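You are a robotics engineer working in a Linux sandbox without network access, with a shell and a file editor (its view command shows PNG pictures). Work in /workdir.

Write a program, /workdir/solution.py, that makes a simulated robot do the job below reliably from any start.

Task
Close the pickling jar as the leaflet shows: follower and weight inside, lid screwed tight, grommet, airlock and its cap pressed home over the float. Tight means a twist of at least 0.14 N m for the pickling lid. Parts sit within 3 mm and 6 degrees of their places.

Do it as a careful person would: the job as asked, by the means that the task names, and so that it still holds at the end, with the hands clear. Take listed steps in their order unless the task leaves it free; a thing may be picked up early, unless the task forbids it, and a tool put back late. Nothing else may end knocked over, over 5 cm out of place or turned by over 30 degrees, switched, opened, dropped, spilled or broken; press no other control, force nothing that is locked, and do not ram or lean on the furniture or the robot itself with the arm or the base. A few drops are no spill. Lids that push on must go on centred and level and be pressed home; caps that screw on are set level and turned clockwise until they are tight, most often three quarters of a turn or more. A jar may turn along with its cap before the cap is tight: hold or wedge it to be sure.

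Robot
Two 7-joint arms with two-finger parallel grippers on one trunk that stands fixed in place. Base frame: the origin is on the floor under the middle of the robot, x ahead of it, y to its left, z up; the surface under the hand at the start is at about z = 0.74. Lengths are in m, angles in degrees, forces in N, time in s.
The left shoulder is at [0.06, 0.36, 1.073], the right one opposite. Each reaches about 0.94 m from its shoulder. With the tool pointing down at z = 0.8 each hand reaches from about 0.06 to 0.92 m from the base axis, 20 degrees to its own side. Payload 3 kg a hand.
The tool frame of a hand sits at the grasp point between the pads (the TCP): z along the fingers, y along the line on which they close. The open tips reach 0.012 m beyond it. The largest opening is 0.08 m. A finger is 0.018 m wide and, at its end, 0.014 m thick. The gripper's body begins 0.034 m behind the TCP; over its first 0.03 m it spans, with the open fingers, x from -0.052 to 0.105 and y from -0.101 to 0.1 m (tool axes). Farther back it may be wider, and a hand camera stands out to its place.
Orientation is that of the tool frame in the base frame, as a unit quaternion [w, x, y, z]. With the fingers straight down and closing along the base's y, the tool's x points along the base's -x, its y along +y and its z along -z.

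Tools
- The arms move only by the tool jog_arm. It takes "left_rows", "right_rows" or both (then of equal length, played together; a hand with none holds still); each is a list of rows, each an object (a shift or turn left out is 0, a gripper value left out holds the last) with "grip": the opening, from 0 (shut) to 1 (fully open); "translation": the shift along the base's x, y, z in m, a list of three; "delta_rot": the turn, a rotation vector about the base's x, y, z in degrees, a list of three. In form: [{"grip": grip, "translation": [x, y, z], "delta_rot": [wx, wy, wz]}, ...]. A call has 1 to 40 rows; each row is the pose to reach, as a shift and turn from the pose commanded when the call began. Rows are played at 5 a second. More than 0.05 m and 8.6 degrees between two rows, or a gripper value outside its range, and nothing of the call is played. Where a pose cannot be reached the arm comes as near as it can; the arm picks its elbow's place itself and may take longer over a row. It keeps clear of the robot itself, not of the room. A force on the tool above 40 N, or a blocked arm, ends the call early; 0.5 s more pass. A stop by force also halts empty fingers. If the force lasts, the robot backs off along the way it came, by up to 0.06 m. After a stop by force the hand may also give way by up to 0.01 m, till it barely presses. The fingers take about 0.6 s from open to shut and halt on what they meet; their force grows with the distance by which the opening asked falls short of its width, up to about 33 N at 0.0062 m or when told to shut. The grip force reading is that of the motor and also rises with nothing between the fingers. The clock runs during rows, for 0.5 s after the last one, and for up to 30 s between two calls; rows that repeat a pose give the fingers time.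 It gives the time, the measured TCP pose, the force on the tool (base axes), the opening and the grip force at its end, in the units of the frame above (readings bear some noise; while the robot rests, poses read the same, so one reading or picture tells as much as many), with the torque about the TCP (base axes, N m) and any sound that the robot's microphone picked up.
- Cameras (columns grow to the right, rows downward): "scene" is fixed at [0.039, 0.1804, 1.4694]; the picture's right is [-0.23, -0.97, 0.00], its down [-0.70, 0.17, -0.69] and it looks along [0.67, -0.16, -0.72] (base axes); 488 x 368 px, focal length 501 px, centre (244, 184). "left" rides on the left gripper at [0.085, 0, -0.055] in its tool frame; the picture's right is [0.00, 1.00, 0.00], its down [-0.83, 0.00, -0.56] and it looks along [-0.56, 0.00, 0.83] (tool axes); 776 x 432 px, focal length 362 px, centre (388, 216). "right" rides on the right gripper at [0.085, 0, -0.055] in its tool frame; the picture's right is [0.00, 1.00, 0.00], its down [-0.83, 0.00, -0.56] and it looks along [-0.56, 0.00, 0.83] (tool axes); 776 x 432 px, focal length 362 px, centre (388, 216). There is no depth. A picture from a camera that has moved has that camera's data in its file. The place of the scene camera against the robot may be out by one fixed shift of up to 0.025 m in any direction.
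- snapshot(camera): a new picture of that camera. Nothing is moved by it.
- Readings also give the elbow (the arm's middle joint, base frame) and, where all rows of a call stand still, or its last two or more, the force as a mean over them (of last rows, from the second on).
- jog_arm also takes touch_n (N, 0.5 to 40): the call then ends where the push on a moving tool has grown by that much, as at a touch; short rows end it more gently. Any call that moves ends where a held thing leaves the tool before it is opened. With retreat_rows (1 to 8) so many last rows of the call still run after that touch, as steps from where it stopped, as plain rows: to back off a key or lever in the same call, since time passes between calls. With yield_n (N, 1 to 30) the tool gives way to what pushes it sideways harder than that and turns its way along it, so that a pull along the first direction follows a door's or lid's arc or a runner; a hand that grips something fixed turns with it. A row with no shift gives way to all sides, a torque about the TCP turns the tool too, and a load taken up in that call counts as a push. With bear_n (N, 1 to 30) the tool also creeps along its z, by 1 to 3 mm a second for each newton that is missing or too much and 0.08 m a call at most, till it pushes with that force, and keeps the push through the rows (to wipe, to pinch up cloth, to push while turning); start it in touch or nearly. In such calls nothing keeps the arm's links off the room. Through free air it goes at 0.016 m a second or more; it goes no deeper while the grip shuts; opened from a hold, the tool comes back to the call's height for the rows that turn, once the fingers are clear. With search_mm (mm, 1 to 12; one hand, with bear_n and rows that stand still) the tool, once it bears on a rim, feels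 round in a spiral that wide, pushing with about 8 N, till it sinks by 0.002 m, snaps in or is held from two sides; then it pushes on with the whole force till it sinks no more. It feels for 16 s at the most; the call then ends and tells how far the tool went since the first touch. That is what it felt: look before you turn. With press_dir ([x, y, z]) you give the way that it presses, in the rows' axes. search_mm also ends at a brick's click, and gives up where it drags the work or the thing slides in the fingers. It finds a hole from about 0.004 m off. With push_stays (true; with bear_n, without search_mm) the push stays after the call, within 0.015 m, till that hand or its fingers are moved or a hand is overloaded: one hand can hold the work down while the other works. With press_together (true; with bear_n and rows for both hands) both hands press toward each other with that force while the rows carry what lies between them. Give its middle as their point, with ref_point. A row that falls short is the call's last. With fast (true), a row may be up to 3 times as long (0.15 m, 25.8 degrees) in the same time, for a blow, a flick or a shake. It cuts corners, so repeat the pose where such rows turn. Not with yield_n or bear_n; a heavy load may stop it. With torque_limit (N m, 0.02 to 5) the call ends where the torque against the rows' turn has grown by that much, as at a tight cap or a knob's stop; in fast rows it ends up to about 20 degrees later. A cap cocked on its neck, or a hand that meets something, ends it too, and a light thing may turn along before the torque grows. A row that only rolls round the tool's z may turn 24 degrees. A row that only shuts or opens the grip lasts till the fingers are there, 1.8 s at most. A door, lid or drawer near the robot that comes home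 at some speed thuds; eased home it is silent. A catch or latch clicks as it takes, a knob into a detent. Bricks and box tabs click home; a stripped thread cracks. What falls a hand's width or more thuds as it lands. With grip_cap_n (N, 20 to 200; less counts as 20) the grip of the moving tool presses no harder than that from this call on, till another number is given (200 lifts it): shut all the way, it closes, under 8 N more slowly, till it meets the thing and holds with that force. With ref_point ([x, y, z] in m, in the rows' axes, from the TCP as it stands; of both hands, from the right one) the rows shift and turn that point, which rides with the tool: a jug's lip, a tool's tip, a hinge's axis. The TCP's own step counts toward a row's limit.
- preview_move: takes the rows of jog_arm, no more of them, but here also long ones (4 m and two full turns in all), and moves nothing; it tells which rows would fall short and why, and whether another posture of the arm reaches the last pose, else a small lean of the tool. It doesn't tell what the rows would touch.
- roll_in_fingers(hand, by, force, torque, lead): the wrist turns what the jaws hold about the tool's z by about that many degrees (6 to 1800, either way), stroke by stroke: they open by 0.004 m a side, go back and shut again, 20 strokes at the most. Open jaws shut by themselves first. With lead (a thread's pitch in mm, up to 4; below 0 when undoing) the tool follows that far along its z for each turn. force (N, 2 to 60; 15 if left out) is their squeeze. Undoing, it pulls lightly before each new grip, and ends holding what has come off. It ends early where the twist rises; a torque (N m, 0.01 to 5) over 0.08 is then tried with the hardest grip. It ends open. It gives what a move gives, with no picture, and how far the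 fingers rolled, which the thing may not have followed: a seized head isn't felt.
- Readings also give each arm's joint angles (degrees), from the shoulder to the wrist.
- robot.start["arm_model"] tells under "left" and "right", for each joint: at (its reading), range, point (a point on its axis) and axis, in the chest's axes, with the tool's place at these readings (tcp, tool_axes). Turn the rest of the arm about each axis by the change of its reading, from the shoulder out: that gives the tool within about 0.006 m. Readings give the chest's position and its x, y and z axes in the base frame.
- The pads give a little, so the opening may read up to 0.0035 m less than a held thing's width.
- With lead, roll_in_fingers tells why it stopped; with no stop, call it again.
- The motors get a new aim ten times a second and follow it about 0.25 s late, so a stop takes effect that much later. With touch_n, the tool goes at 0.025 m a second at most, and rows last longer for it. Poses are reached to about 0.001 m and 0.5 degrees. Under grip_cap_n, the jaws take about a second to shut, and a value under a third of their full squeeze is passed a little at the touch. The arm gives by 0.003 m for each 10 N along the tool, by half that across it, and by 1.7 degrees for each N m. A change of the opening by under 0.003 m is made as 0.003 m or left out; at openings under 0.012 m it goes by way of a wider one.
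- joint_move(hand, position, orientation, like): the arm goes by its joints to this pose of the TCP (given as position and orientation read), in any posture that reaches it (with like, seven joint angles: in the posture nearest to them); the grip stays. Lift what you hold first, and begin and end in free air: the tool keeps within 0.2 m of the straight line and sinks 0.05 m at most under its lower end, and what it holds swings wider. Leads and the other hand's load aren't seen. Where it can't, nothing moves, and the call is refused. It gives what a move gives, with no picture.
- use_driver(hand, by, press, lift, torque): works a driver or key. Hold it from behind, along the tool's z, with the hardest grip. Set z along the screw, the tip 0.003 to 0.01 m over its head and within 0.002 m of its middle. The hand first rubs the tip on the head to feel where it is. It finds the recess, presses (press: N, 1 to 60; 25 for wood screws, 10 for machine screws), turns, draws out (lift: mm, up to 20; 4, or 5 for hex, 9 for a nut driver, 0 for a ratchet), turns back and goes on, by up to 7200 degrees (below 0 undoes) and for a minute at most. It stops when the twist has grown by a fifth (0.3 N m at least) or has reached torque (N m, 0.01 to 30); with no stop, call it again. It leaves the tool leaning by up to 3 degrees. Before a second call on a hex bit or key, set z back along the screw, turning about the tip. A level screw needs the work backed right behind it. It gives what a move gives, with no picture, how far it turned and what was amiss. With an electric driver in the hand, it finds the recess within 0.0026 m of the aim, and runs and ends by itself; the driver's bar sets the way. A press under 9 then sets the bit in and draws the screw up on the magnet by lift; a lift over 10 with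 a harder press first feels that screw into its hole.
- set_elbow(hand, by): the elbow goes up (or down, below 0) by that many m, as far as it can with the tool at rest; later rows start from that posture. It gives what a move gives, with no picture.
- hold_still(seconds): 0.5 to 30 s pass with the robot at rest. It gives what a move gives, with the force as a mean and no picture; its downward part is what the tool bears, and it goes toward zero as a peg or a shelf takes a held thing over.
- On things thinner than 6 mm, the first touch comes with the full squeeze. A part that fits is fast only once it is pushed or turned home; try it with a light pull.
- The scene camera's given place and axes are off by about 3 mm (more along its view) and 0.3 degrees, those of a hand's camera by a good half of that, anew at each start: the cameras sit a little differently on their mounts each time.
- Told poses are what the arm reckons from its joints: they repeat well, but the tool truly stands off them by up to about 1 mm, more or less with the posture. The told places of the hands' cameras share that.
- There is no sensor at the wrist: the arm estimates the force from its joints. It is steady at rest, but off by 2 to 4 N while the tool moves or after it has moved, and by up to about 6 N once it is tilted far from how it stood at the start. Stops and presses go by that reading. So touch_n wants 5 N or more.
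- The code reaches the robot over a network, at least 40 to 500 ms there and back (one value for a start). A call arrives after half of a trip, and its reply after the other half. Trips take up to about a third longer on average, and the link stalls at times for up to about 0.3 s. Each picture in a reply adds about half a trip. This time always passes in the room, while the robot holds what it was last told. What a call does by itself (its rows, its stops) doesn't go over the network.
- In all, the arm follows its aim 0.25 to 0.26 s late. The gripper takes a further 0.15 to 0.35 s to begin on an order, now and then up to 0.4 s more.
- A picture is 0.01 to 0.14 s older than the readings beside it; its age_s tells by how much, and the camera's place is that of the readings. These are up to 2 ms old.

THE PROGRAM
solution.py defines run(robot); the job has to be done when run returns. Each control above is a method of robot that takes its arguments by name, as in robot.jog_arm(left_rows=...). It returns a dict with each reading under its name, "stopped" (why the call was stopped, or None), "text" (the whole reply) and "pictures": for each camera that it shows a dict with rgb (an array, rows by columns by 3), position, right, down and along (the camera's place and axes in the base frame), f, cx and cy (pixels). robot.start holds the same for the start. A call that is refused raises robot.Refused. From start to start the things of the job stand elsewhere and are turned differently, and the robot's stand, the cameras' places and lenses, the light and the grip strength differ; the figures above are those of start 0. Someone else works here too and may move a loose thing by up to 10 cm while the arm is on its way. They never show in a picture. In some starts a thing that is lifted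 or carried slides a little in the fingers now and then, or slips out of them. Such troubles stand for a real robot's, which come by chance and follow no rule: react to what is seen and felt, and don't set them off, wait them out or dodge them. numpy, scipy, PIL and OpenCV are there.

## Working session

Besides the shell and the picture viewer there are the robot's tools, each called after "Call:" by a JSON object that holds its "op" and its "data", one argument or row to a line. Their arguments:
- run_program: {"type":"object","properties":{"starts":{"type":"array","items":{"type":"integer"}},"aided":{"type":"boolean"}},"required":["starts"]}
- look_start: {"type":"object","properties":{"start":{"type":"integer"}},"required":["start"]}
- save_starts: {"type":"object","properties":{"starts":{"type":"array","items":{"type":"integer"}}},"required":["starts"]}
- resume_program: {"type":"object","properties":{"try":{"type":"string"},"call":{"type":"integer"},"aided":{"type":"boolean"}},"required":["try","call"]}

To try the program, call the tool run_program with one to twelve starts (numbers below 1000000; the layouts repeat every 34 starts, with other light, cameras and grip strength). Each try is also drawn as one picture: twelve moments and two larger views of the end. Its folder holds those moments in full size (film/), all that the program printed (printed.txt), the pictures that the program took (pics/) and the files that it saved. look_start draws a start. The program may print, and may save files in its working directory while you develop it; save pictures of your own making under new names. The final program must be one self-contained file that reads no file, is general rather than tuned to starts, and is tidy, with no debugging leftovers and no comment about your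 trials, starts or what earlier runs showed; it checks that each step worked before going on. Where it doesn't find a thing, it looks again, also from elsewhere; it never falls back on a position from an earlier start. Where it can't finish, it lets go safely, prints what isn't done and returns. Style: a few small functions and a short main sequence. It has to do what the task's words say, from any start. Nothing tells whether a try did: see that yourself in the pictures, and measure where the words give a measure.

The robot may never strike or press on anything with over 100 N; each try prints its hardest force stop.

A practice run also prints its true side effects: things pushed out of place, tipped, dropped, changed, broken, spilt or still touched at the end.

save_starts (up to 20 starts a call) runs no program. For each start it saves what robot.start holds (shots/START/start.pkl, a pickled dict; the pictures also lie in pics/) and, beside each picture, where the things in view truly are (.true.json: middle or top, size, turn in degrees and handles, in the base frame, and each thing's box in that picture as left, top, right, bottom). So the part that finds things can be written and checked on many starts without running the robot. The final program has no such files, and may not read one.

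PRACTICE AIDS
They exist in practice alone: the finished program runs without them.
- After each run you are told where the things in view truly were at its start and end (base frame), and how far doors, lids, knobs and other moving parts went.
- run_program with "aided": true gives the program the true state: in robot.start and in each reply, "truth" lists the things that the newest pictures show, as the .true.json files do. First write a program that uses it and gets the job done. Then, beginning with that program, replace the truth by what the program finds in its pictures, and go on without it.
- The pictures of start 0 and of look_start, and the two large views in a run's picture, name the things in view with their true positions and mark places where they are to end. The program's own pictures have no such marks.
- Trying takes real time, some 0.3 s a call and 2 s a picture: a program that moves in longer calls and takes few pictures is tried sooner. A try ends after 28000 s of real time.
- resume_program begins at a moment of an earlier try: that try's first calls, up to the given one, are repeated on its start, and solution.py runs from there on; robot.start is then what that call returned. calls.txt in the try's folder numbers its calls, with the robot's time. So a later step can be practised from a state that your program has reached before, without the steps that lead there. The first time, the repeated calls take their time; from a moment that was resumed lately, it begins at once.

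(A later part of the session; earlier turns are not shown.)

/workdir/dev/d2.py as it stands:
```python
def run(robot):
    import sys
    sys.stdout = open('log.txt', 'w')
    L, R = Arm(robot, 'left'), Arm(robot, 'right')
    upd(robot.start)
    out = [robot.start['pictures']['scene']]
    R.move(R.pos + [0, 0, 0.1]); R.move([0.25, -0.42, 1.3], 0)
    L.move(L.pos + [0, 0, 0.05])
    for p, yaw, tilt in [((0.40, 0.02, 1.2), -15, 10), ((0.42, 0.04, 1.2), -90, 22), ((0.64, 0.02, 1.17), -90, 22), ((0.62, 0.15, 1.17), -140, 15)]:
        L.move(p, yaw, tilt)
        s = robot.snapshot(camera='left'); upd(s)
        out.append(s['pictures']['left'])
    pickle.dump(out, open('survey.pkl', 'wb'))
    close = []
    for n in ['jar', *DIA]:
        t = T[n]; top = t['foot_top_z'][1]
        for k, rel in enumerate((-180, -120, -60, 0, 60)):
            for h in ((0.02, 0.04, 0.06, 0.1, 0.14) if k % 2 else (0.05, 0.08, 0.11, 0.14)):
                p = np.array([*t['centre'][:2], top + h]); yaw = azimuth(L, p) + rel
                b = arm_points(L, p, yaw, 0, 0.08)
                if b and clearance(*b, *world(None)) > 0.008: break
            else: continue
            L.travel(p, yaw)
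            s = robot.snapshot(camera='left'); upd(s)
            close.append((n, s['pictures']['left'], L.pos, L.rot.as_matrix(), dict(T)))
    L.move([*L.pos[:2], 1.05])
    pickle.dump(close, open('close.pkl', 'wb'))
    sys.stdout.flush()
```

Call:
{"op": "run_program", "data": {
  "starts": [51,49,60,48,40],
  "aided": true
}}

```text
start 51: the program ran to its end; ended at 286 s after 178 calls; force stops 0; side effects: none; picture: runs/014_start51/film.png
truly, at the start (base frame, m): pickling jar middle [0.594, 0.122, 0.81], turned -79.0 degrees; pickle follower middle [0.706, -0.033, 0.755], turned 163.0 degrees; pickling weight middle [0.476, -0.122, 0.749], turned -44.0 degrees; airlock float middle [0.45, -0.031, 0.755], turned -16.0 degrees; pickling lid middle [0.714, 0.122, 0.751], turned -141.0 degrees; rubber grommet middle [0.605, -0.1, 0.749], turned -70.0 degrees; airlock middle [0.364, -0.091, 0.777], turned -144.0 degrees; airlock cap middle [0.447, 0.117, 0.746], turned -124.0 degrees; pickling jar leaflet middle [0.557, -0.294, 0.873], turned -179.0 degrees
truly, at the end (base frame, m): pickling jar middle [0.594, 0.122, 0.81], turned -79.0 degrees; pickle follower middle [0.706, -0.033, 0.755], turned 163.0 degrees; pickling weight middle [0.476, -0.122, 0.749], turned -44.0 degrees; airlock float middle [0.45, -0.031, 0.755], turned -16.0 degrees; pickling lid middle [0.714, 0.122, 0.751], turned -141.0 degrees; rubber grommet middle [0.605, -0.1, 0.749], turned -70.0 degrees; airlock middle [0.364, -0.091, 0.777], turned -144.0 degrees; airlock cap middle [0.447, 0.117, 0.746], turned -124.0 degrees; drying block middle [0.364, -0.091, 0.75], turned -144.0 degrees

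start 49: the program ran to its end; ended at 274 s after 174 calls; force stops 0; side effects: none; picture: runs/014_start49/film.png
truly, at the start (base frame, m): pickling jar middle [0.644, 0.006, 0.81], turned -78.0 degrees; pickle follower middle [0.687, 0.142, 0.755], turned -142.0 degrees; pickling weight middle [0.741, -0.017, 0.749], turned -172.0 degrees; airlock float middle [0.422, 0.027, 0.755], turned 4.0 degrees; pickling lid middle [0.793, 0.111, 0.751], turned 14.0 degrees; rubber grommet middle [0.484, 0.065, 0.749], turned 59.0 degrees; airlock middle [0.534, -0.061, 0.777], turned -149.0 degrees; airlock cap middle [0.517, 0.135, 0.746], turned 99.0 degrees; pickling jar leaflet middle [0.635, -0.271, 0.873], turned -171.0 degrees; drying block middle [0.534, -0.061, 0.75], turned -149.0 degrees
truly, at the end (base frame, m): pickling jar middle [0.644, 0.006, 0.81], turned -78.0 degrees; pickle follower middle [0.687, 0.142, 0.755], turned -142.0 degrees; pickling weight middle [0.741, -0.017, 0.749], turned -172.0 degrees; airlock float middle [0.422, 0.027, 0.755], turned 4.0 degrees; pickling lid middle [0.744, 0.06, 0.751], turned 12.0 degrees; rubber grommet middle [0.484, 0.065, 0.749], turned 59.0 degrees; airlock middle [0.534, -0.061, 0.777], turned -149.0 degrees; airlock cap middle [0.517, 0.135, 0.746], turned 99.0 degrees; drying block middle [0.534, -0.061, 0.75], turned -149.0 degrees

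start 60: the program ran to its end; ended at 248 s after 157 calls; force stops 0; side effects: none; picture: runs/014_start60/film.png
truly, at the start (base frame, m): pickling jar middle [0.336, 0.144, 0.81], turned -30.0 degrees; pickle follower middle [0.624, -0.144, 0.755], turned 110.0 degrees; pickling weight middle [0.559, -0.027, 0.749], turned -18.0 degrees; airlock float middle [0.642, 0.041, 0.755], turned 47.0 degrees; pickling lid middle [0.73, -0.095, 0.751], turned 91.0 degrees; rubber grommet middle [0.577, 0.147, 0.749], turned -24.0 degrees; airlock middle [0.368, -0.091, 0.777], turned -159.0 degrees; airlock cap middle [0.371, 0.04, 0.746], turned 103.0 degrees; pickling jar leaflet middle [0.58, -0.304, 0.873], turned -180.0 degrees; drying block middle [0.368, -0.091, 0.75], turned -159.0 degrees
truly, at the end (base frame, m): pickling jar middle [0.336, 0.144, 0.81], turned -30.0 degrees; pickle follower middle [0.624, -0.144, 0.755], turned 110.0 degrees; pickling weight middle [0.559, -0.027, 0.749], turned -18.0 degrees; airlock float middle [0.642, 0.041, 0.755], turned 47.0 degrees; pickling lid middle [0.73, -0.095, 0.751], turned 91.0 degrees; rubber grommet middle [0.577, 0.147, 0.749], turned -24.0 degrees; airlock middle [0.368, -0.091, 0.777], turned -159.0 degrees; airlock cap middle [0.371, 0.04, 0.746], turned 103.0 degrees; drying block middle [0.368, -0.091, 0.75], turned -159.0 degrees

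start 48: the program ran to its end; ended at 286 s after 174 calls; force stops 0; side effects: none; picture: runs/014_start48/film.png
truly, at the start (base frame, m): pickling jar middle [0.449, 0.048, 0.81], turned 173.0 degrees; pickle follower middle [0.725, -0.044, 0.755], turned -89.0 degrees; pickling weight middle [0.705, 0.092, 0.749], turned 171.0 degrees; airlock float middle [0.783, 0.099, 0.755], turned -83.0 degrees; pickling lid middle [0.622, 0.093, 0.751], turned 49.0 degrees; airlock middle [0.445, -0.092, 0.777], turned -164.0 degrees; airlock cap middle [0.6, -0.019, 0.746], turned -120.0 degrees; pickling jar leaflet middle [0.57, -0.291, 0.873], turned -174.0 degrees; drying block middle [0.445, -0.092, 0.75], turned -164.0 degrees
truly, at the end (base frame, m): pickling jar middle [0.449, 0.048, 0.81], turned 173.0 degrees; pickle follower middle [0.725, -0.044, 0.755], turned -89.0 degrees; pickling weight middle [0.705, 0.092, 0.749], turned 171.0 degrees; airlock float middle [0.783, 0.099, 0.755], turned -83.0 degrees; pickling lid middle [0.674, 0.029, 0.751], turned 48.0 degrees; rubber grommet middle [0.351, 0.05, 0.749], turned 61.0 degrees; airlock middle [0.445, -0.092, 0.777], turned -164.0 degrees; airlock cap middle [0.6, -0.019, 0.746], turned -120.0 degrees; drying block middle [0.445, -0.092, 0.75], turned -164.0 degrees; pickling jar leaflet middle [0.57, -0.291, 0.873], turned -174.0 degrees

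start 40: the program ran to its end; ended at 237 s after 136 calls; force stops 0; side effects: none; picture: runs/014_start40/film.png
truly, at the start (base frame, m): pickling jar middle [0.319, -0.02, 0.81], turned -7.0 degrees; pickle follower middle [0.636, -0.039, 0.755], turned -78.0 degrees; pickling weight middle [0.783, -0.185, 0.749], turned 40.0 degrees; airlock float middle [0.682, -0.233, 0.755], turned 106.0 degrees; pickling lid middle [0.53, -0.166, 0.751], turned 66.0 degrees; rubber grommet middle [0.528, -0.086, 0.749], turned -116.0 degrees; airlock middle [0.445, -0.054, 0.777], turned -174.0 degrees; airlock cap middle [0.56, 0.01, 0.746], turned -48.0 degrees; pickling jar leaflet middle [0.519, -0.413, 0.873], turned 173.0 degrees; drying block middle [0.445, -0.054, 0.75], turned -174.0 degrees
truly, at the end (base frame, m): pickling jar middle [0.319, -0.02, 0.81], turned -7.0 degrees; pickle follower middle [0.636, -0.039, 0.755], turned -78.0 degrees; pickling weight middle [0.783, -0.185, 0.749], turned 40.0 degrees; airlock float middle [0.682, -0.233, 0.755], turned 106.0 degrees; pickling lid middle [0.53, -0.166, 0.751], turned 66.0 degrees; rubber grommet middle [0.528, -0.086, 0.749], turned -116.0 degrees; airlock middle [0.445, -0.054, 0.777], turned -174.0 degrees; airlock cap middle [0.645, 0.05, 0.746], turned -51.0 degrees; drying block middle [0.445, -0.054, 0.75], turned -174.0 degrees
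```

```bash
cd /workdir; cat > dev/zoom.py <<'EOF'
import pickle, numpy as np, cv2, sys
def proj(p,X):
    d=np.asarray(X)-p['position']; z=d@p['along']
    return np.stack([p['cx']+p['f']*(d@p['right'])/z,p['cy']+p['f']*(d@p['down'])/z],-1)
G={}
for n,p,pos,R,T in pickle.load(open(f'runs/{sys.argv[1]}/close.pkl','rb')):
    t=T[n]; c=np.array(t['centre']); u,v=proj(p,c); z=(c-p['position'])@p['along']
    h=max(t['size'])*0.68*p['f']/z
    s=250/h; M=np.array([[-s,0,250+s*u],[0,-s,250+s*v]])
    if n not in G or z<G[n][0]: G[n]=(z,cv2.warpAffine(p['rgb'][:,:,::-1],M,(500,500),flags=cv2.INTER_CUBIC))
ims=[g[1] for g in G.values()]
while len(ims)<8: ims.append(ims[0]*0)
cv2.imwrite('v/a.png',np.vstack([np.hstack(ims[:4]),np.hstack(ims[4:])]))
EOF
python3 dev/zoom.py 014_start51
```

```text
(no output)
```

View /workdir/v/a.png

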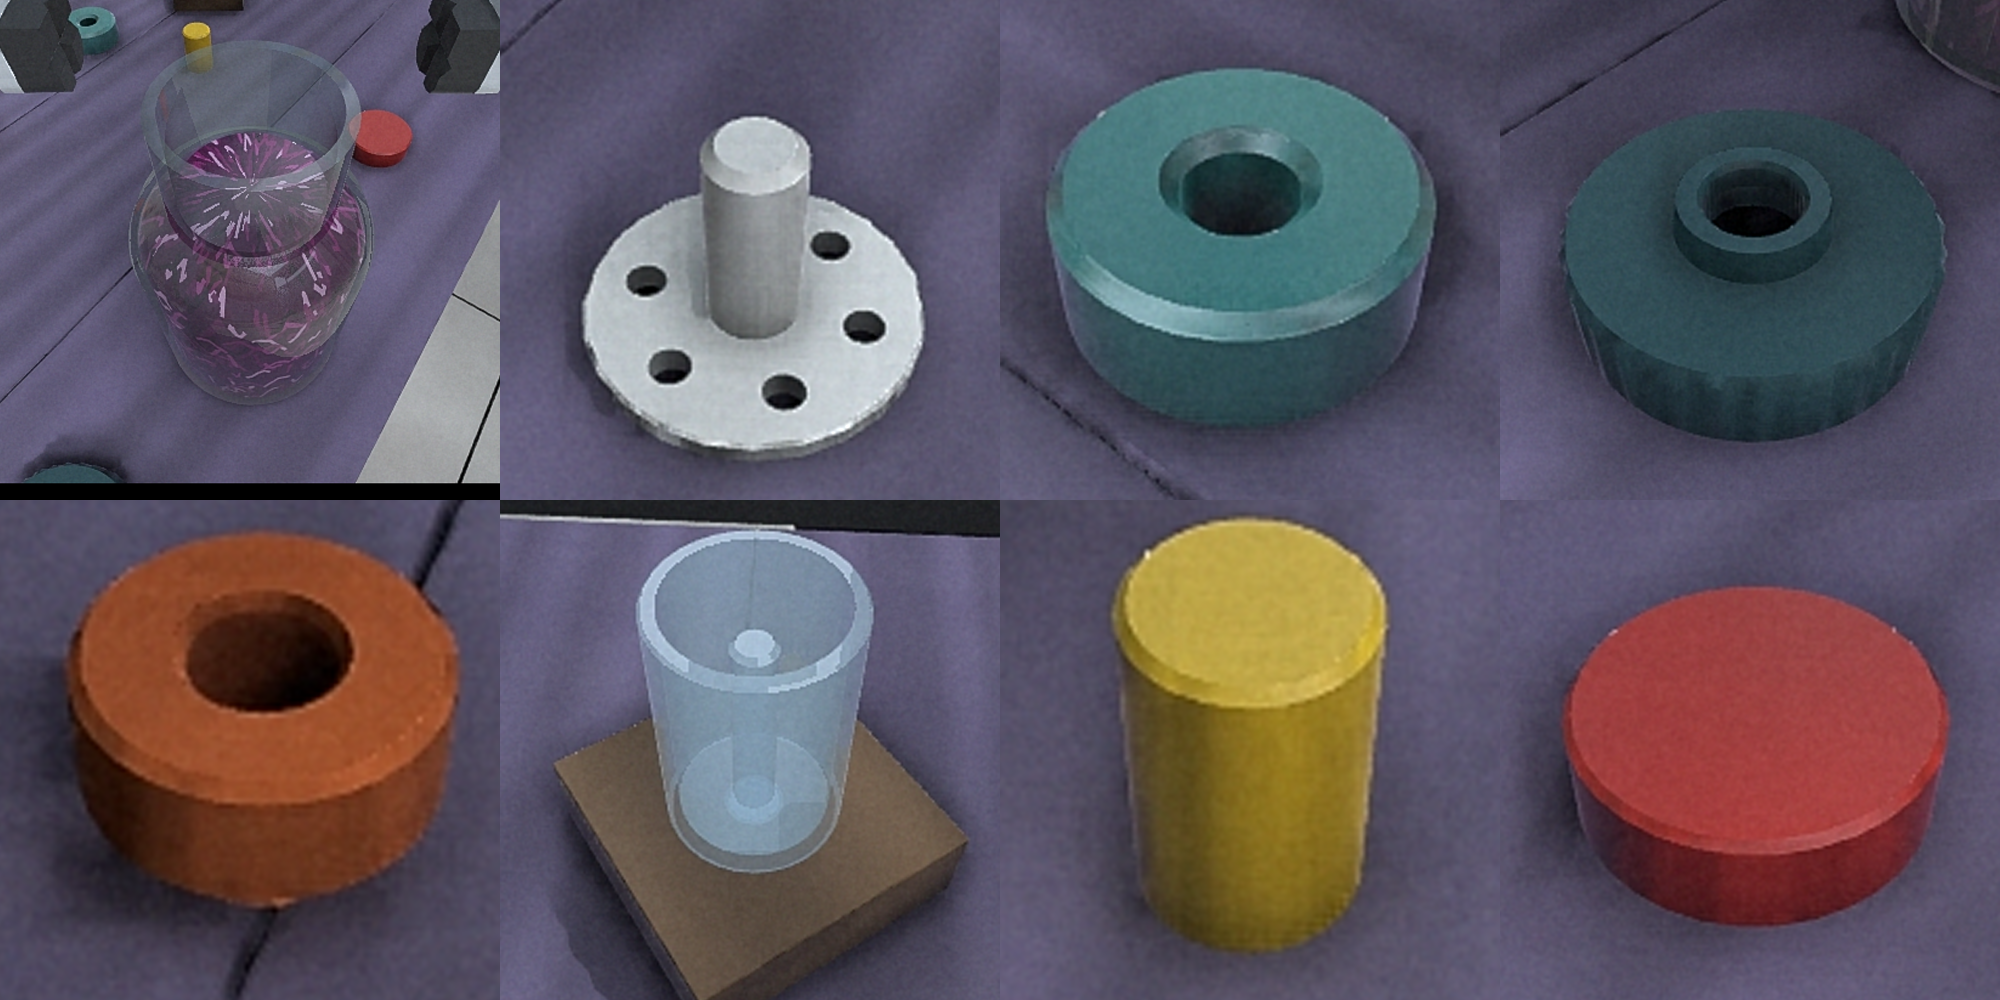

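```bash
cd /workdir; cat > dev/vision.py <<'EOF'
import numpy as np, cv2
from scipy.optimize import minimize
from scipy.spatial.transform import Rotation as Rot
TABLE = 0.74
UP = np.array([0.0, 0.0, 1.0])
PROFILES = dict(
    jar=[(0, 0), (40, 0), (42, 4), (42, 86), (39, 95), (27, 108), (27, 140), (24, 140), (24, 108), (0, 108)],
    follower=[(0, 0), (22, 0), (22, 3.5), (5.5, 3.5), (5.5, 28.5), (4, 30), (0, 30)],
    weight=[(6.5, 0), (20, 0), (20, 16), (18, 18), (8.5, 18), (6.5, 16)],
    lid=[(8, 0), (30.5, 0), (30.5, 16), (12, 16), (12, 22), (8.5, 22), (8, 14)],
    grommet=[(4.5, 0), (7, 0), (8, 1), (8, 8), (13, 8), (13, 17), (12, 18), (5.5, 18), (4.5, 17)],
    airlock=[(0, 0), (4.5, 0), (4.5, 16), (17, 16), (17, 66), (14.5, 66), (14.5, 19), (0, 19)],
    float=[(0, 0), (10, 0), (10, 29), (9, 30), (0, 30)],
    cap=[(0, 0), (20.5, 0), (20.5, 11.5), (19.5, 12.5), (0, 12.5)])

def outline(profile, eye):
    corners = np.array(profile, float) / 1000
    bearing, points, tangents = np.arctan2(eye[1], eye[0]), [], []
    for (r0, z0), (r, z), (r1, z1) in zip(np.roll(corners, 1, 0), corners, np.roll(corners, -1, 0)):
        bend = np.angle(complex(r1 - r, z1 - z) / complex(r - r0, z - z0), deg=True)
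        if r > 0 and abs(bend) > 40:
            a = np.linspace(0, 2 * np.pi, int(30 + 2500 * r), endpoint=False)
            points.append(np.c_[r * np.cos(a), r * np.sin(a), 0 * a + z])
            tangents.append(np.c_[-np.sin(a), np.cos(a), 0 * a])
        if z1 > z + 0.003:
            cos = (r - (r1 - r) / (z1 - z) * (z - eye[2])) / np.hypot(*eye[:2])
            for a in bearing + np.arccos(cos) * np.array([1, -1]) if abs(cos) < 1 else []:
                ends = np.array([[r * np.cos(a), r * np.sin(a), z], [r1 * np.cos(a), r1 * np.sin(a), z1]])
                points.append(np.linspace(*ends, int((z1 - z) / 0.002) + 2)[1:-1])
                tangents.append(np.tile(ends[1] - ends[0], (len(points[-1]), 1)) / np.linalg.norm(ends[1] - ends[0]))
    points, tangents = np.vstack(points), np.vstack(tangents)
    solid = cv2.erode(cv2.fillPoly(np.zeros((1500, 500), np.uint8), [np.int32(corners * 1e4)], 1), np.ones((5, 5)))
    rays = (eye - points) / np.linalg.norm(eye - points, axis=1, keepdims=True)
    steps = points[:, None] + rays[:, None] * np.arange(0.001, 0.12, 0.001)[:, None]
    hidden = sample(solid, np.stack([np.hypot(steps[..., 0], steps[..., 1]), steps[..., 2]], -1) * 1e4).any(1)
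    return points[~hidden], tangents[~hidden]

def sample(image, pixels):
    flat = np.float32(pixels).reshape(-1, pixels.shape[-2], 2)
    return cv2.remap(image, flat, None, cv2.INTER_LINEAR).reshape(*pixels.shape[:-1], *image.shape[2:])

class View:
    def __init__(self, picture):
        self.rgb, self.eye = picture['rgb'], np.array(picture['position'], float)
        self.axes = Rot.from_matrix(np.array([picture[k] for k in ('right', 'down', 'along')], float).T).as_matrix()
        self.f, self.centre = picture['f'], np.array([picture['cx'], picture['cy']]) - 0.5
        lab = cv2.cvtColor(np.float32(self.rgb) / 255, cv2.COLOR_RGB2Lab)
        lab = cv2.GaussianBlur(lab, (0, 0), 0.7)
        gx, gy = (cv2.Scharr(lab, -1, dx, 1 - dx, scale=1 / 32) for dx in (1, 0))
        self.tensor = np.dstack([(gx * gx).sum(2), (gx * gy).sum(2), (gy * gy).sum(2)])

    def project(self, points):
        local = (points - self.eye) @ self.axes
        return self.centre + self.f * local[..., :2] / np.maximum(local[..., 2:], 1e-3)

    def edges(self, points, tangents):
        at = self.project(points)
        way = self.project(points + 1e-4 * tangents) - at
        u, v = np.moveaxis(way / (np.linalg.norm(way, axis=-1, keepdims=True) + 1e-9), -1, 0)
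        xx, xy, yy = np.moveaxis(sample(self.tensor, at), -1, 0)
        across = np.maximum(v * v * xx - 2 * u * v * xy + u * u * yy, 0)
        along = np.maximum(xx + yy - across, 0)
        return np.log1p(across / (1 + 4 * along)) / 2
EOF
cat > dev/ba.py <<'EOF'
import sys, pickle; sys.path.insert(0,'dev')
from vision import *
def load(run):
    out=[]
    for n,p,pos,R,T in pickle.load(open(f'runs/{run}/close.pkl','rb')):
        v=View(p); v.eye0,v.axes0=v.eye.copy(),v.axes.copy(); v.R=R; v.pos=pos; v.name=n
        v.true=np.array([*T[n]['centre'][:2],T[n]['foot_top_z'][0]]); out.append(v)
    return out
def setcal(v,c):
    v.eye=v.eye0+v.R@c[:3]/1000; v.axes=v.axes0@Rot.from_rotvec(c[3:6]/200).as_matrix()
def gridfit(v,n,base,span=0.006):
    P,Tn=outline(PROFILES[n],v.eye-base)
    g=np.arange(-span,span+1e-9,0.0004); G=np.stack(np.meshgrid(g,g,[0]),-1).reshape(-1,3)
    s=v.edges(P+base+G[:,None],Tn).mean(1); k=s.argmax()
    return G[k],s[k],np.median(s)
def draw(v,n,base,size=500):
    P,Tn=outline(PROFILES[n],v.eye-base); uv=v.project(P+base)
    lo,hi=uv.min(0),uv.max(0); c=(lo+hi)/2; s=size/((hi-lo).max()*1.15)
    M=np.array([[-s,0,size/2+s*c[0]],[0,-s,size/2+s*c[1]]])
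    im=cv2.warpAffine(np.ascontiguousarray(v.rgb[:,:,::-1]),M,(size,size),flags=cv2.INTER_CUBIC)
    for q in uv@M[:,:2].T+M[:,2]: cv2.circle(im,tuple(np.int32(q*16)),20,(0,255,0),-1,cv2.LINE_AA,4)
    return im
if __name__=='__main__':
    V=load(sys.argv[1]); G={}
    for v in V:
        d,s,m=gridfit(v,v.name,v.true)
        print(v.name,np.round(d*1000,1),'tool',np.round(v.R.T@d*1000,1),'h %.2f'%(v.pos[2]-v.true[2]),round(s,2),round(m,2))
        if v.name not in G or v.pos[2]<G[v.name][0]: G[v.name]=(v.pos[2],draw(v,v.name,v.true+d))
    ims=[g[1] for g in G.values()]
    while len(ims)<8: ims.append(ims[0]*0)
    cv2.imwrite('v/a.png',np.vstack([np.hstack(ims[:4]),np.hstack(ims[4:])]))
EOF
time python3 dev/ba.py 014_start51
```

```text
jar [-1.2  1.2  0. ] tool [-1.6 -0.6  0. ] h 0.19 0.7 0.23
jar [-1.2 -0.4  0. ] tool [-1.2 -0.4  0. ] h 0.16 0.59 0.22
jar [ 0.8 -0.4  0. ] tool [-0.5  0.8  0. ] h 0.19 0.57 0.22
jar [2.  0.4 0. ] tool [-1.7  1.2 -0. ] h 0.16 0.54 0.21
jar [1.2 2.4 0. ] tool [-2.4  1.2 -0. ] h 0.19 0.74 0.24
follower [-1.2  0.8  0. ] tool [-1.4 -0.1  0. ] h 0.08 1.18 0.23
follower [-1.6 -0.4  0. ] tool [-1.6 -0.4  0. ] h 0.05 1.03 0.18
follower [ 0.4 -0.8  0. ] tool [-0.8  0.4 -0. ] h 0.08 1.06 0.21
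follower [1.6 0.  0. ] tool [-1.4  0.8 -0. ] h 0.05 1.0 0.19
follower [1.6 1.6 0. ] tool [-2.2  0.6 -0. ] h 0.08 1.12 0.22
weight [-0.8  2.   0. ] tool [-2.  -0.7  0. ] h 0.07 0.74 0.21
weight [-1.2  0.   0. ] tool [-1.2 -0.2  0. ] h 0.04 0.64 0.2
weight [ 0.  -1.2  0. ] tool [-1.1  0.4  0. ] h 0.07 0.71 0.21
weight [ 2.4 -0.4  0. ] tool [-1.9  1.6  0. ] h 0.04 0.57 0.18
weight [1.6 2.  0. ] tool [-1.9  1.7 -0. ] h 0.07 0.69 0.2
lid [-1.2  0.8  0. ] tool [-1.4 -0.3 -0. ] h 0.07 0.8 0.23
lid [-1.2 -0.4  0. ] tool [-1.2 -0.5 -0. ] h 0.04 0.65 0.18
lid [ 0.8 -0.8  0. ] tool [-0.9  0.6  0. ] h 0.13 0.72 0.31
lid [2.  0.4 0. ] tool [-1.7  1.1  0. ] h 0.12 0.76 0.28
lid [1.6 2.  0. ] tool [-2.5  0.5  0. ] h 0.07 0.93 0.23
grommet [-0.4  1.6  0. ] tool [-1.3 -1.   0. ] h 0.07 1.43 0.21
grommet [-0.4  0.8  0. ] tool [-0.1 -0.9 -0. ] h 0.04 1.23 0.18
grommet [0.8 0.  0. ] tool [0.1 0.8 0. ] h 0.07 1.39 0.2
grommet [ 2.4 -0.4  0. ] tool [-2.1  1.3  0. ] h 0.04 1.3 0.2
grommet [2. 2. 0.] tool [-2.6  1.2  0. ] h 0.07 1.43 0.22
airlock [-0.8  1.6  0. ] tool [-1.8 -0.2 -0. ] h 0.12 1.36 0.24
airlock [-1.2  0.4  0. ] tool [-1.2 -0.5 -0. ] h 0.09 1.31 0.23
airlock [-0.4 -0.8  0. ] tool [-0.9 -0.   0. ] h 0.12 1.34 0.24
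airlock [ 1.6 -0.8  0. ] tool [-1.6  0.9  0. ] h 0.09 1.22 0.22
airlock [2.  1.2 0. ] tool [-2.1  1.1  0. ] h 0.12 1.33 0.22
float [-0.4  0.8  0. ] tool [-0.8 -0.3 -0. ] h 0.08 1.49 0.2
float [-0.8 -0.4  0. ] tool [-0.9  0.2 -0. ] h 0.05 1.49 0.16
float [ 0.8 -0.8  0. ] tool [-0.6  1.   0. ] h 0.08 1.67 0.18
float [ 2.4 -1.2  0. ] tool [-2.5  0.9 -0. ] h 0.05 1.64 0.19
float [2.  1.2 0. ] tool [-2.2  0.6  0. ] h 0.08 1.54 0.19
cap [-1.2  1.6  0. ] tool [-1.9 -0.7  0. ] h 0.06 1.41 0.27
cap [-0.8  0.   0. ] tool [-0.7 -0.4 -0. ] h 0.03 1.43 0.21
cap [0.8 0.  0. ] tool [ 0.   0.8 -0. ] h 0.12 1.55 0.41
cap [2.  0.4 0. ] tool [-1.5  1.4  0. ] h 0.03 1.35 0.21
cap [1.6 2.4 0. ] tool [-2.5  1.4  0. ] h 0.06 1.3 0.26
real	0m2.939s
user	0m2.714s
sys	0m0.407s
```

View /workdir/v/a.png

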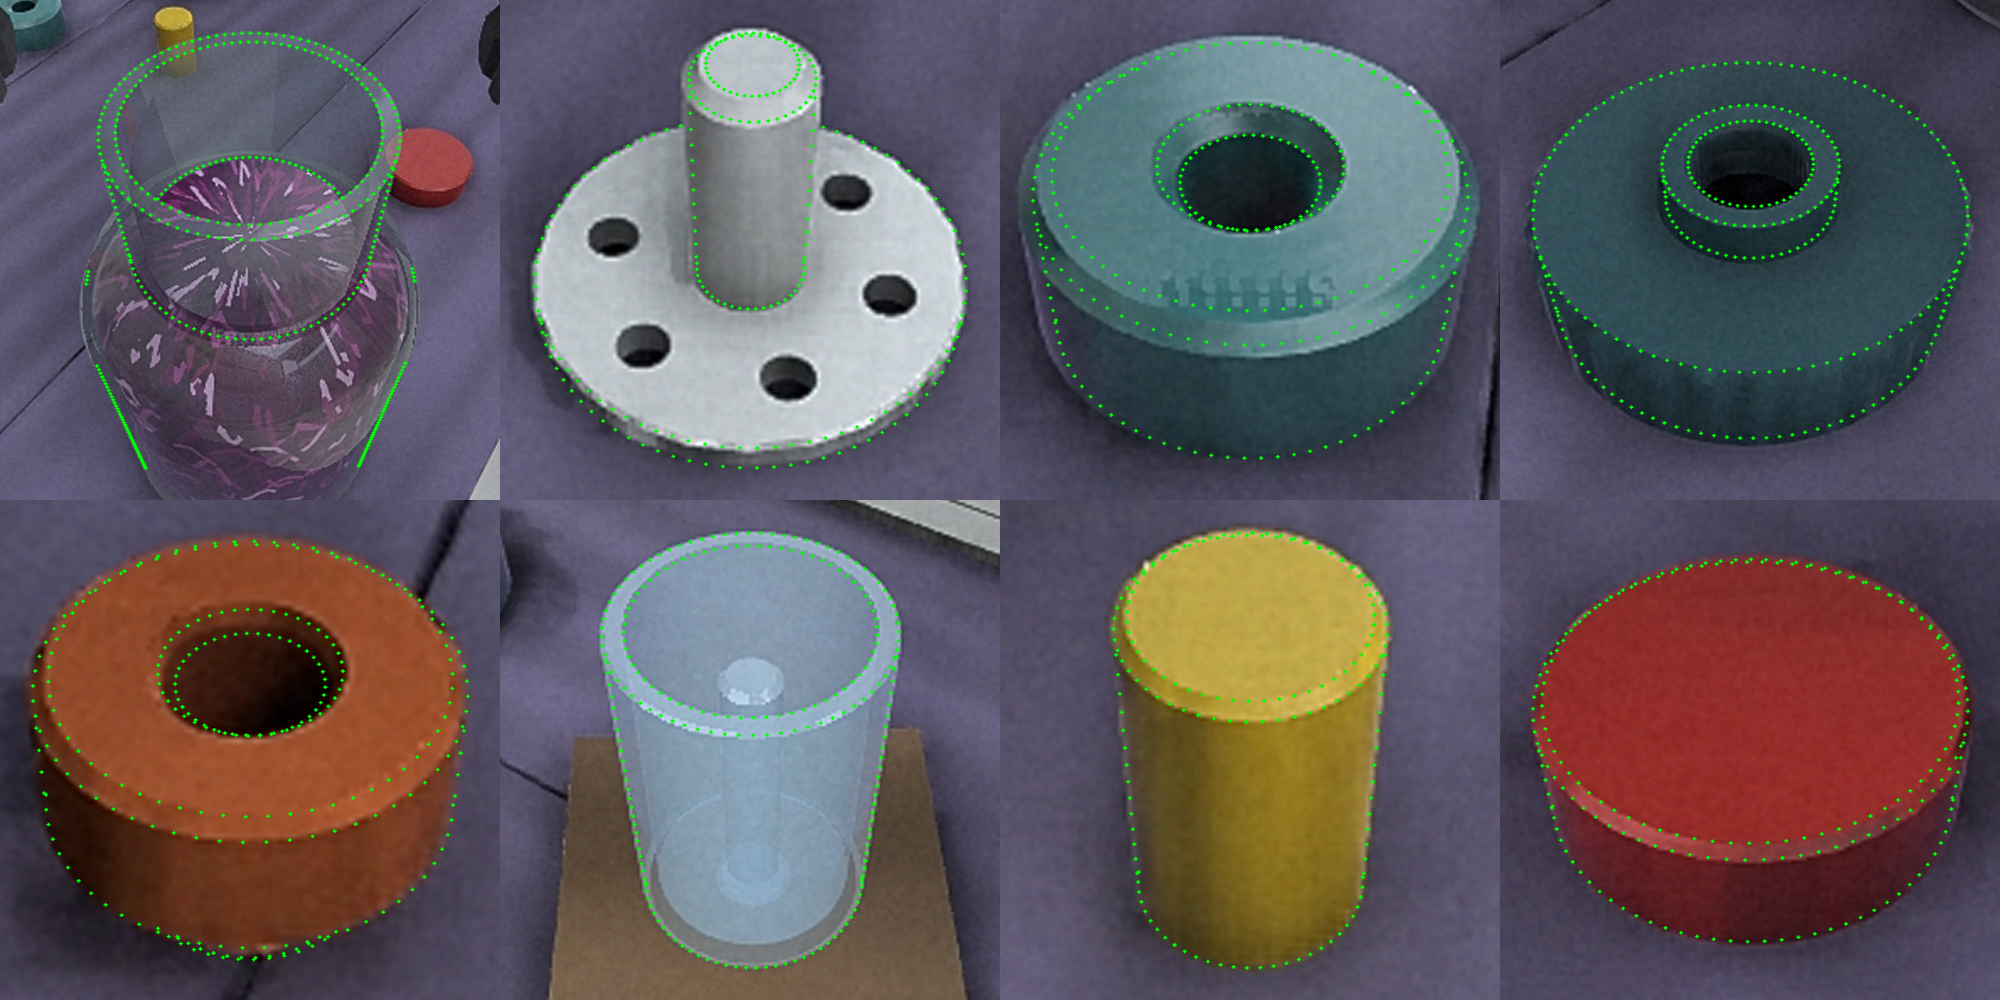

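```bash
cd /workdir; sed -i 's/weight=\[(6.5, 0), (20, 0), (20, 16), (18, 18), (8.5, 18), (6.5, 16)\]/weight=[(6.5, 0), (19, 0), (21, 2), (21, 16), (19, 18), (8.5, 18), (6.5, 16)]/' dev/vision.py
cat > dev/ba2.py <<'EOF'
import sys, pickle; sys.path.insert(0,'dev')
from ba import *
def solve(V, verbose=True):
    keys=sorted({(v.name,*v.true) for v in V})
    D=np.array([gridfit(v,v.name,v.true)[0] for v in V])
    A=np.array([np.c_[-v.R[:2,:2],np.eye(2)] for v in V]).reshape(-1,4)
    x=np.linalg.lstsq(A,D[:,:2].ravel(),rcond=None)[0]
    c=np.r_[x[:2]*1000,0,0,0,0]; pos={k:np.array(k[1:])+[*x[2:],0] for k in keys}
    for it in range(3):
        for v in V:
            setcal(v,c); v.key=(v.name,*v.true); v.P,v.T=outline(PROFILES[v.name],v.eye-pos[v.key])
        def cost(x):
            s=0
            for v in V:
                setcal(v,x[:6]); i=keys.index(v.key)
                s+=v.edges(v.P+pos[v.key]+[*x[6+2*i:8+2*i]/1000,0],v.T).mean()
            return -s+0.01*(x[:3]**2).sum()/4+0.01*(x[3:6]**2).sum()
        r=minimize(cost,np.r_[c,np.zeros(2*len(keys))],method='BFGS',options=dict(eps=0.05,maxiter=30))
        c=r.x[:6]
        for i,k in enumerate(keys): pos[k]=pos[k]+[*r.x[6+2*i:8+2*i]/1000,0]
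    print('cal',np.round(c,2),'score',-r.fun/len(V))
    for v in V: setcal(v,c); v.base=pos[v.key]
    for k in keys:
        res=[]
        for v in V:
            if v.key!=k: continue
            r=minimize(lambda d:-v.edges(v.P+v.base+[*d/1000,0],v.T).mean(),[0,0],method='Nelder-Mead',options=dict(initial_simplex=[[0,0],[.4,0],[0,.4]],xatol=.02))
            v.fit=v.base+[*r.x/1000,0]; res.append(v.R[:2,:2].T@r.x)
        if verbose: print('  ',k[0],np.round((pos[k]-k[1:])[:2]*1000,1),' '.join('%.1f,%.1f'%tuple(q) for q in res))
    return c
if __name__=='__main__':
    out=[]
    for s in (51,49,60,48,40):
        V=load(f'014_start{s}'); c=solve(V)
        out+=[(s,i,c,v.fit) for i,v in enumerate(V)]
    pickle.dump(out,open('v/ba.pkl','wb'))
EOF
time python3 dev/ba2.py
```

```text
cal [ 0.75 -0.43  0.85  0.06  0.1  -0.67] score 1.1663447315891626
   airlock [0.3 0.7] 0.1,-0.0 0.0,-0.1 -0.0,-0.2 -0.4,0.0 -0.2,-0.0
   cap [0.3 1.1] -0.1,-0.2 0.0,0.1 0.2,0.1 -0.1,-0.1 -0.3,0.1
   float [0.8 0.2] 0.1,0.0 -0.1,-0.3 0.3,0.0 -0.3,-0.2 -0.2,0.2
   follower [0.1 0.5] 0.1,-0.0 -0.3,-0.0 -0.1,-0.2 -0.0,0.0 -0.2,0.0
   grommet [0.9 1.1] 0.3,0.1 0.3,-0.3 0.3,-0.3 -0.4,-0.3 0.0,0.3
   jar [0.1 0.9] 0.3,-0.1 -0.1,0.2 0.2,0.2 0.2,0.0 -0.2,0.2
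   lid [0.6 0.9] -0.1,0.1 0.1,-0.4 -0.4,-0.4 -0.2,-0.3 -0.2,-0.0
   weight [0.5 0.5] 0.1,0.1 0.1,0.1 0.0,-0.1 0.0,0.2 0.2,0.0
cal [ 0.87  0.41  2.11 -0.13 -0.04 -0.57] score 1.0875701636871247
   airlock [-0.4 -0.7] -0.3,-0.0 -0.4,0.0 -0.5,0.1 -0.3,0.4 0.1,0.2
   cap [1.  0.1] 0.1,0.4 1.2,-0.4 -0.1,-0.1 -0.3,-0.3 0.2,0.5
   float [ 0.5 -0.2] 0.4,-0.7 -0.1,0.0 0.3,0.1 0.1,-1.2 0.3,0.1
   follower [ 0.3 -0.2] 0.5,0.4 -0.4,-0.5 -0.5,0.2 0.9,0.4 -0.0,-0.2
   grommet [0.1 0.3] 0.9,-0.3 -0.2,-0.1 -0.3,-0.1 0.6,0.8 0.2,-0.1
   jar [ 0.2 -1.1] -0.3,0.1 -0.8,-0.1 -0.1,0.4 -0.1,0.1 -0.2,0.2
   lid [ 0.1 -0. ] 0.7,0.5 -0.1,0.2 -0.4,-1.0 0.3,0.2
   lid [ 0.  -0.4] -0.6,-0.5
   weight [-0.4 -1.2] -0.3,-0.0 0.2,-0.4 -0.1,-0.1 -0.1,-0.5
cal [ 0.27  0.52 -0.63 -0.1   0.21  0.26] score 1.2549862609248874
   airlock [-0.8 -0.3] 0.3,-0.0 -0.1,-0.3 0.1,0.1 -0.0,0.1 0.0,-0.2
   cap [-0.4 -0.9] 0.0,0.2 0.1,-0.3 -0.6,-0.1 -0.4,0.4 -0.0,0.5
   float [-0.5 -0.8] -0.0,-0.2 -0.0,0.0 -0.2,0.1 0.1,0.1 0.0,0.0
   follower [-0.5 -1.1] 0.1,-0.2 0.1,-0.3 0.0,-0.2 0.0,-0.1 0.3,-0.2
   grommet [-0.6 -0.9] -0.1,0.1 0.0,-0.2 0.0,-0.1 -0.3,0.0 -0.1,-0.1
   jar [-0.2 -0.6] -0.1,-0.2 -0.2,0.1 -0.2,-0.0 -0.6,0.2 -0.0,-0.1
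   weight [-1.1 -0.6] -0.1,0.0 0.0,0.0 -0.0,0.3 -0.0,-0.1 -0.0,0.4
cal [ 0.8   0.7   0.68 -1.01  0.55 -0.39] score 1.208509225486692
   airlock [0.  0.4] -0.2,-0.3 -0.2,-0.2 -0.1,0.0 -0.3,-0.1 -0.1,0.1
   cap [-0.1  0.1] -0.2,-0.4 -0.2,0.1 -0.2,0.3 0.1,0.4 -0.1,0.0
   float [0.3 1. ] 0.1,0.1 0.1,0.0 0.4,-0.2 -0.4,-0.4 -0.1,0.2
   follower [0.1 0.1] 0.2,0.3 0.0,-0.3 1.0,-0.1 -0.4,-0.2 0.5,-0.0
   grommet [0.6 0.6] 0.0,0.2 0.8,-0.4 -0.1,-0.3 0.1,-0.1
   jar [-0.1  0.7] 0.0,0.0 -0.3,0.1 -0.4,0.1 0.8,0.3 -0.2,0.1
   lid [-0.3  0.3] 0.7,0.2 0.1,0.0 0.6,0.1 0.7,-0.2 -0.1,-0.0
   weight [0.3 0.1] -0.3,-0.2 0.3,0.0 -0.2,-0.1 0.1,0.1 0.4,-0.1
cal [-0.94 -0.99  2.63  0.32  0.42 -0.33] score 1.1185524516833578
   airlock [0.2 0.1] 0.0,-0.2 0.1,0.2 0.2,-0.0 0.1,-0.1 -0.1,0.1
   cap [-0.1  0.3] -0.0,-0.2
   cap [1.1 0.9] -0.7,-0.2 -0.2,-0.3 -0.1,0.1 -0.1,0.3
   follower [0.7 1. ] -0.2,0.0 -0.5,0.3 0.2,0.2 -0.1,-0.1 -0.2,0.1
   grommet [-0.1  1. ] -0.2,-0.2 -0.1,-0.2 0.0,0.4 -0.1,-0.2 -0.1,-0.1
   jar [0.4 0.6] -0.4,-0.2 -0.2,0.1 0.5,-0.0 -0.1,0.2 -0.1,-0.2
   lid [0.3 0.8] -0.2,0.0 0.1,-0.1 -0.7,-0.1 -0.0,-0.4 -0.3,0.1
real	1m19.907s
user	1m18.729s
sys	0m0.652s
```

```bash
cd /workdir; cat > dev/rz.py <<'EOF'
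import sys, pickle; sys.path.insert(0,'dev')
from ba import *
B=pickle.load(open('v/ba.pkl','rb')); acc={}
for s in (51,49,60,48,40):
    V=load(f'014_start{s}')
    for (_,i,c,fit) in [b for b in B if b[0]==s]:
        v=V[i]; setcal(v,c); n=v.name
        prof=np.array(PROFILES[n]); H=prof[:,1].max(); Rm=prof[:,0].max()
        if v.pos[2]-fit[2]-H/1000>0.07: continue
        st=0.25 if n!='jar' else 0.4
        r=np.arange(0,Rm+3,st)/1000; z=np.arange(-3,H+3,st)/1000
        b=np.arctan2(*(v.eye-fit)[1::-1]); a=b+np.linspace(0,2*np.pi,48,endpoint=False)
        P=np.stack(np.broadcast_arrays(r[None,:,None]*np.cos(a),r[None,:,None]*np.sin(a),z[:,None,None]),-1)
        Tn=np.c_[-np.sin(a),np.cos(a),0*a]
        e=np.array([v.edges(p+fit,Tn) for p in P])
        near=np.cos(a-b)>-0.2; far=np.cos(a-b)<0.2
        acc.setdefault(n,[]).append(np.dstack([e[...,near].mean(2),e.mean(2),e[...,far].mean(2)]))
ims=[]
for n,m in acc.items():
    m=np.mean(m,0); st=0.25 if n!='jar' else 0.4
    k=4 if n not in('jar','airlock') else 3
    im=cv2.resize(np.uint8(255*np.clip((m-np.percentile(m,20))/(m.max()-np.percentile(m,20)),0,1)**0.8),None,fx=k,fy=k,interpolation=cv2.INTER_CUBIC)
    pts=np.int32((np.array(PROFILES[n])+[0,3])/st*k+k/2)
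    for p in pts: cv2.circle(im,tuple(p),3,(0,255,255),-1)
    ims.append((n,im[::-1].copy()))
    from scipy.ndimage import maximum_filter
    g=m[...,1]; pk=np.argwhere((g==maximum_filter(g,7))&(g>0.45*g.max()))
    print(n,[(round(float(j*st),2),round(float(i*st-3),2),round(float(g[i,j]),2)) for i,j in pk])
C=np.zeros((1120,2000,3),np.uint8); x=0; y=0
for n,im in sorted(ims,key=lambda t:-t[1].shape[0]):
    if x+im.shape[1]>2000: x=680; y=600
    C[y:y+im.shape[0],x:x+im.shape[1]]=im; cv2.putText(C,n,(x+5,y+20),0,0.7,(255,255,255),2); x+=im.shape[1]+10
cv2.imwrite('v/a.png',C)
EOF
time python3 dev/rz.py
```

```text
jar [(42.0, 3.4, 0.45), (39.2, 87.8, 0.51), (42.0, 89.0, 0.62), (38.4, 96.6, 0.56), (26.8, 105.4, 0.66), (23.6, 108.2, 0.59), (23.6, 139.8, 0.8), (27.2, 139.8, 0.84), (24.8, 142.2, 0.56)]
follower [(5.5, 3.0, 0.79), (22.0, 3.25, 1.46), (6.0, 28.5, 1.31), (4.5, 30.0, 1.2)]
weight [(6.75, 16.0, 1.43), (21.0, 16.0, 1.46), (19.0, 18.0, 1.31), (8.75, 18.25, 1.28)]
lid [(30.0, 16.5, 0.89), (13.0, 16.75, 0.7), (10.5, 20.0, 0.55), (12.0, 22.0, 0.86), (8.75, 22.25, 1.21)]
grommet [(13.0, 8.0, 0.91), (13.0, 17.0, 1.66), (6.0, 18.0, 1.64)]
airlock [(17.0, 16.5, 0.96), (14.5, 19.0, 0.92), (4.0, 57.0, 1.06), (17.0, 65.75, 1.61), (14.5, 66.25, 1.3), (15.25, 67.5, 1.18)]
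float [(10.25, 0.25, 0.88), (10.0, 29.0, 1.68)]
cap [(20.5, 11.5, 1.54)]
real	0m19.301s
user	0m18.008s
sys	0m0.757s
```

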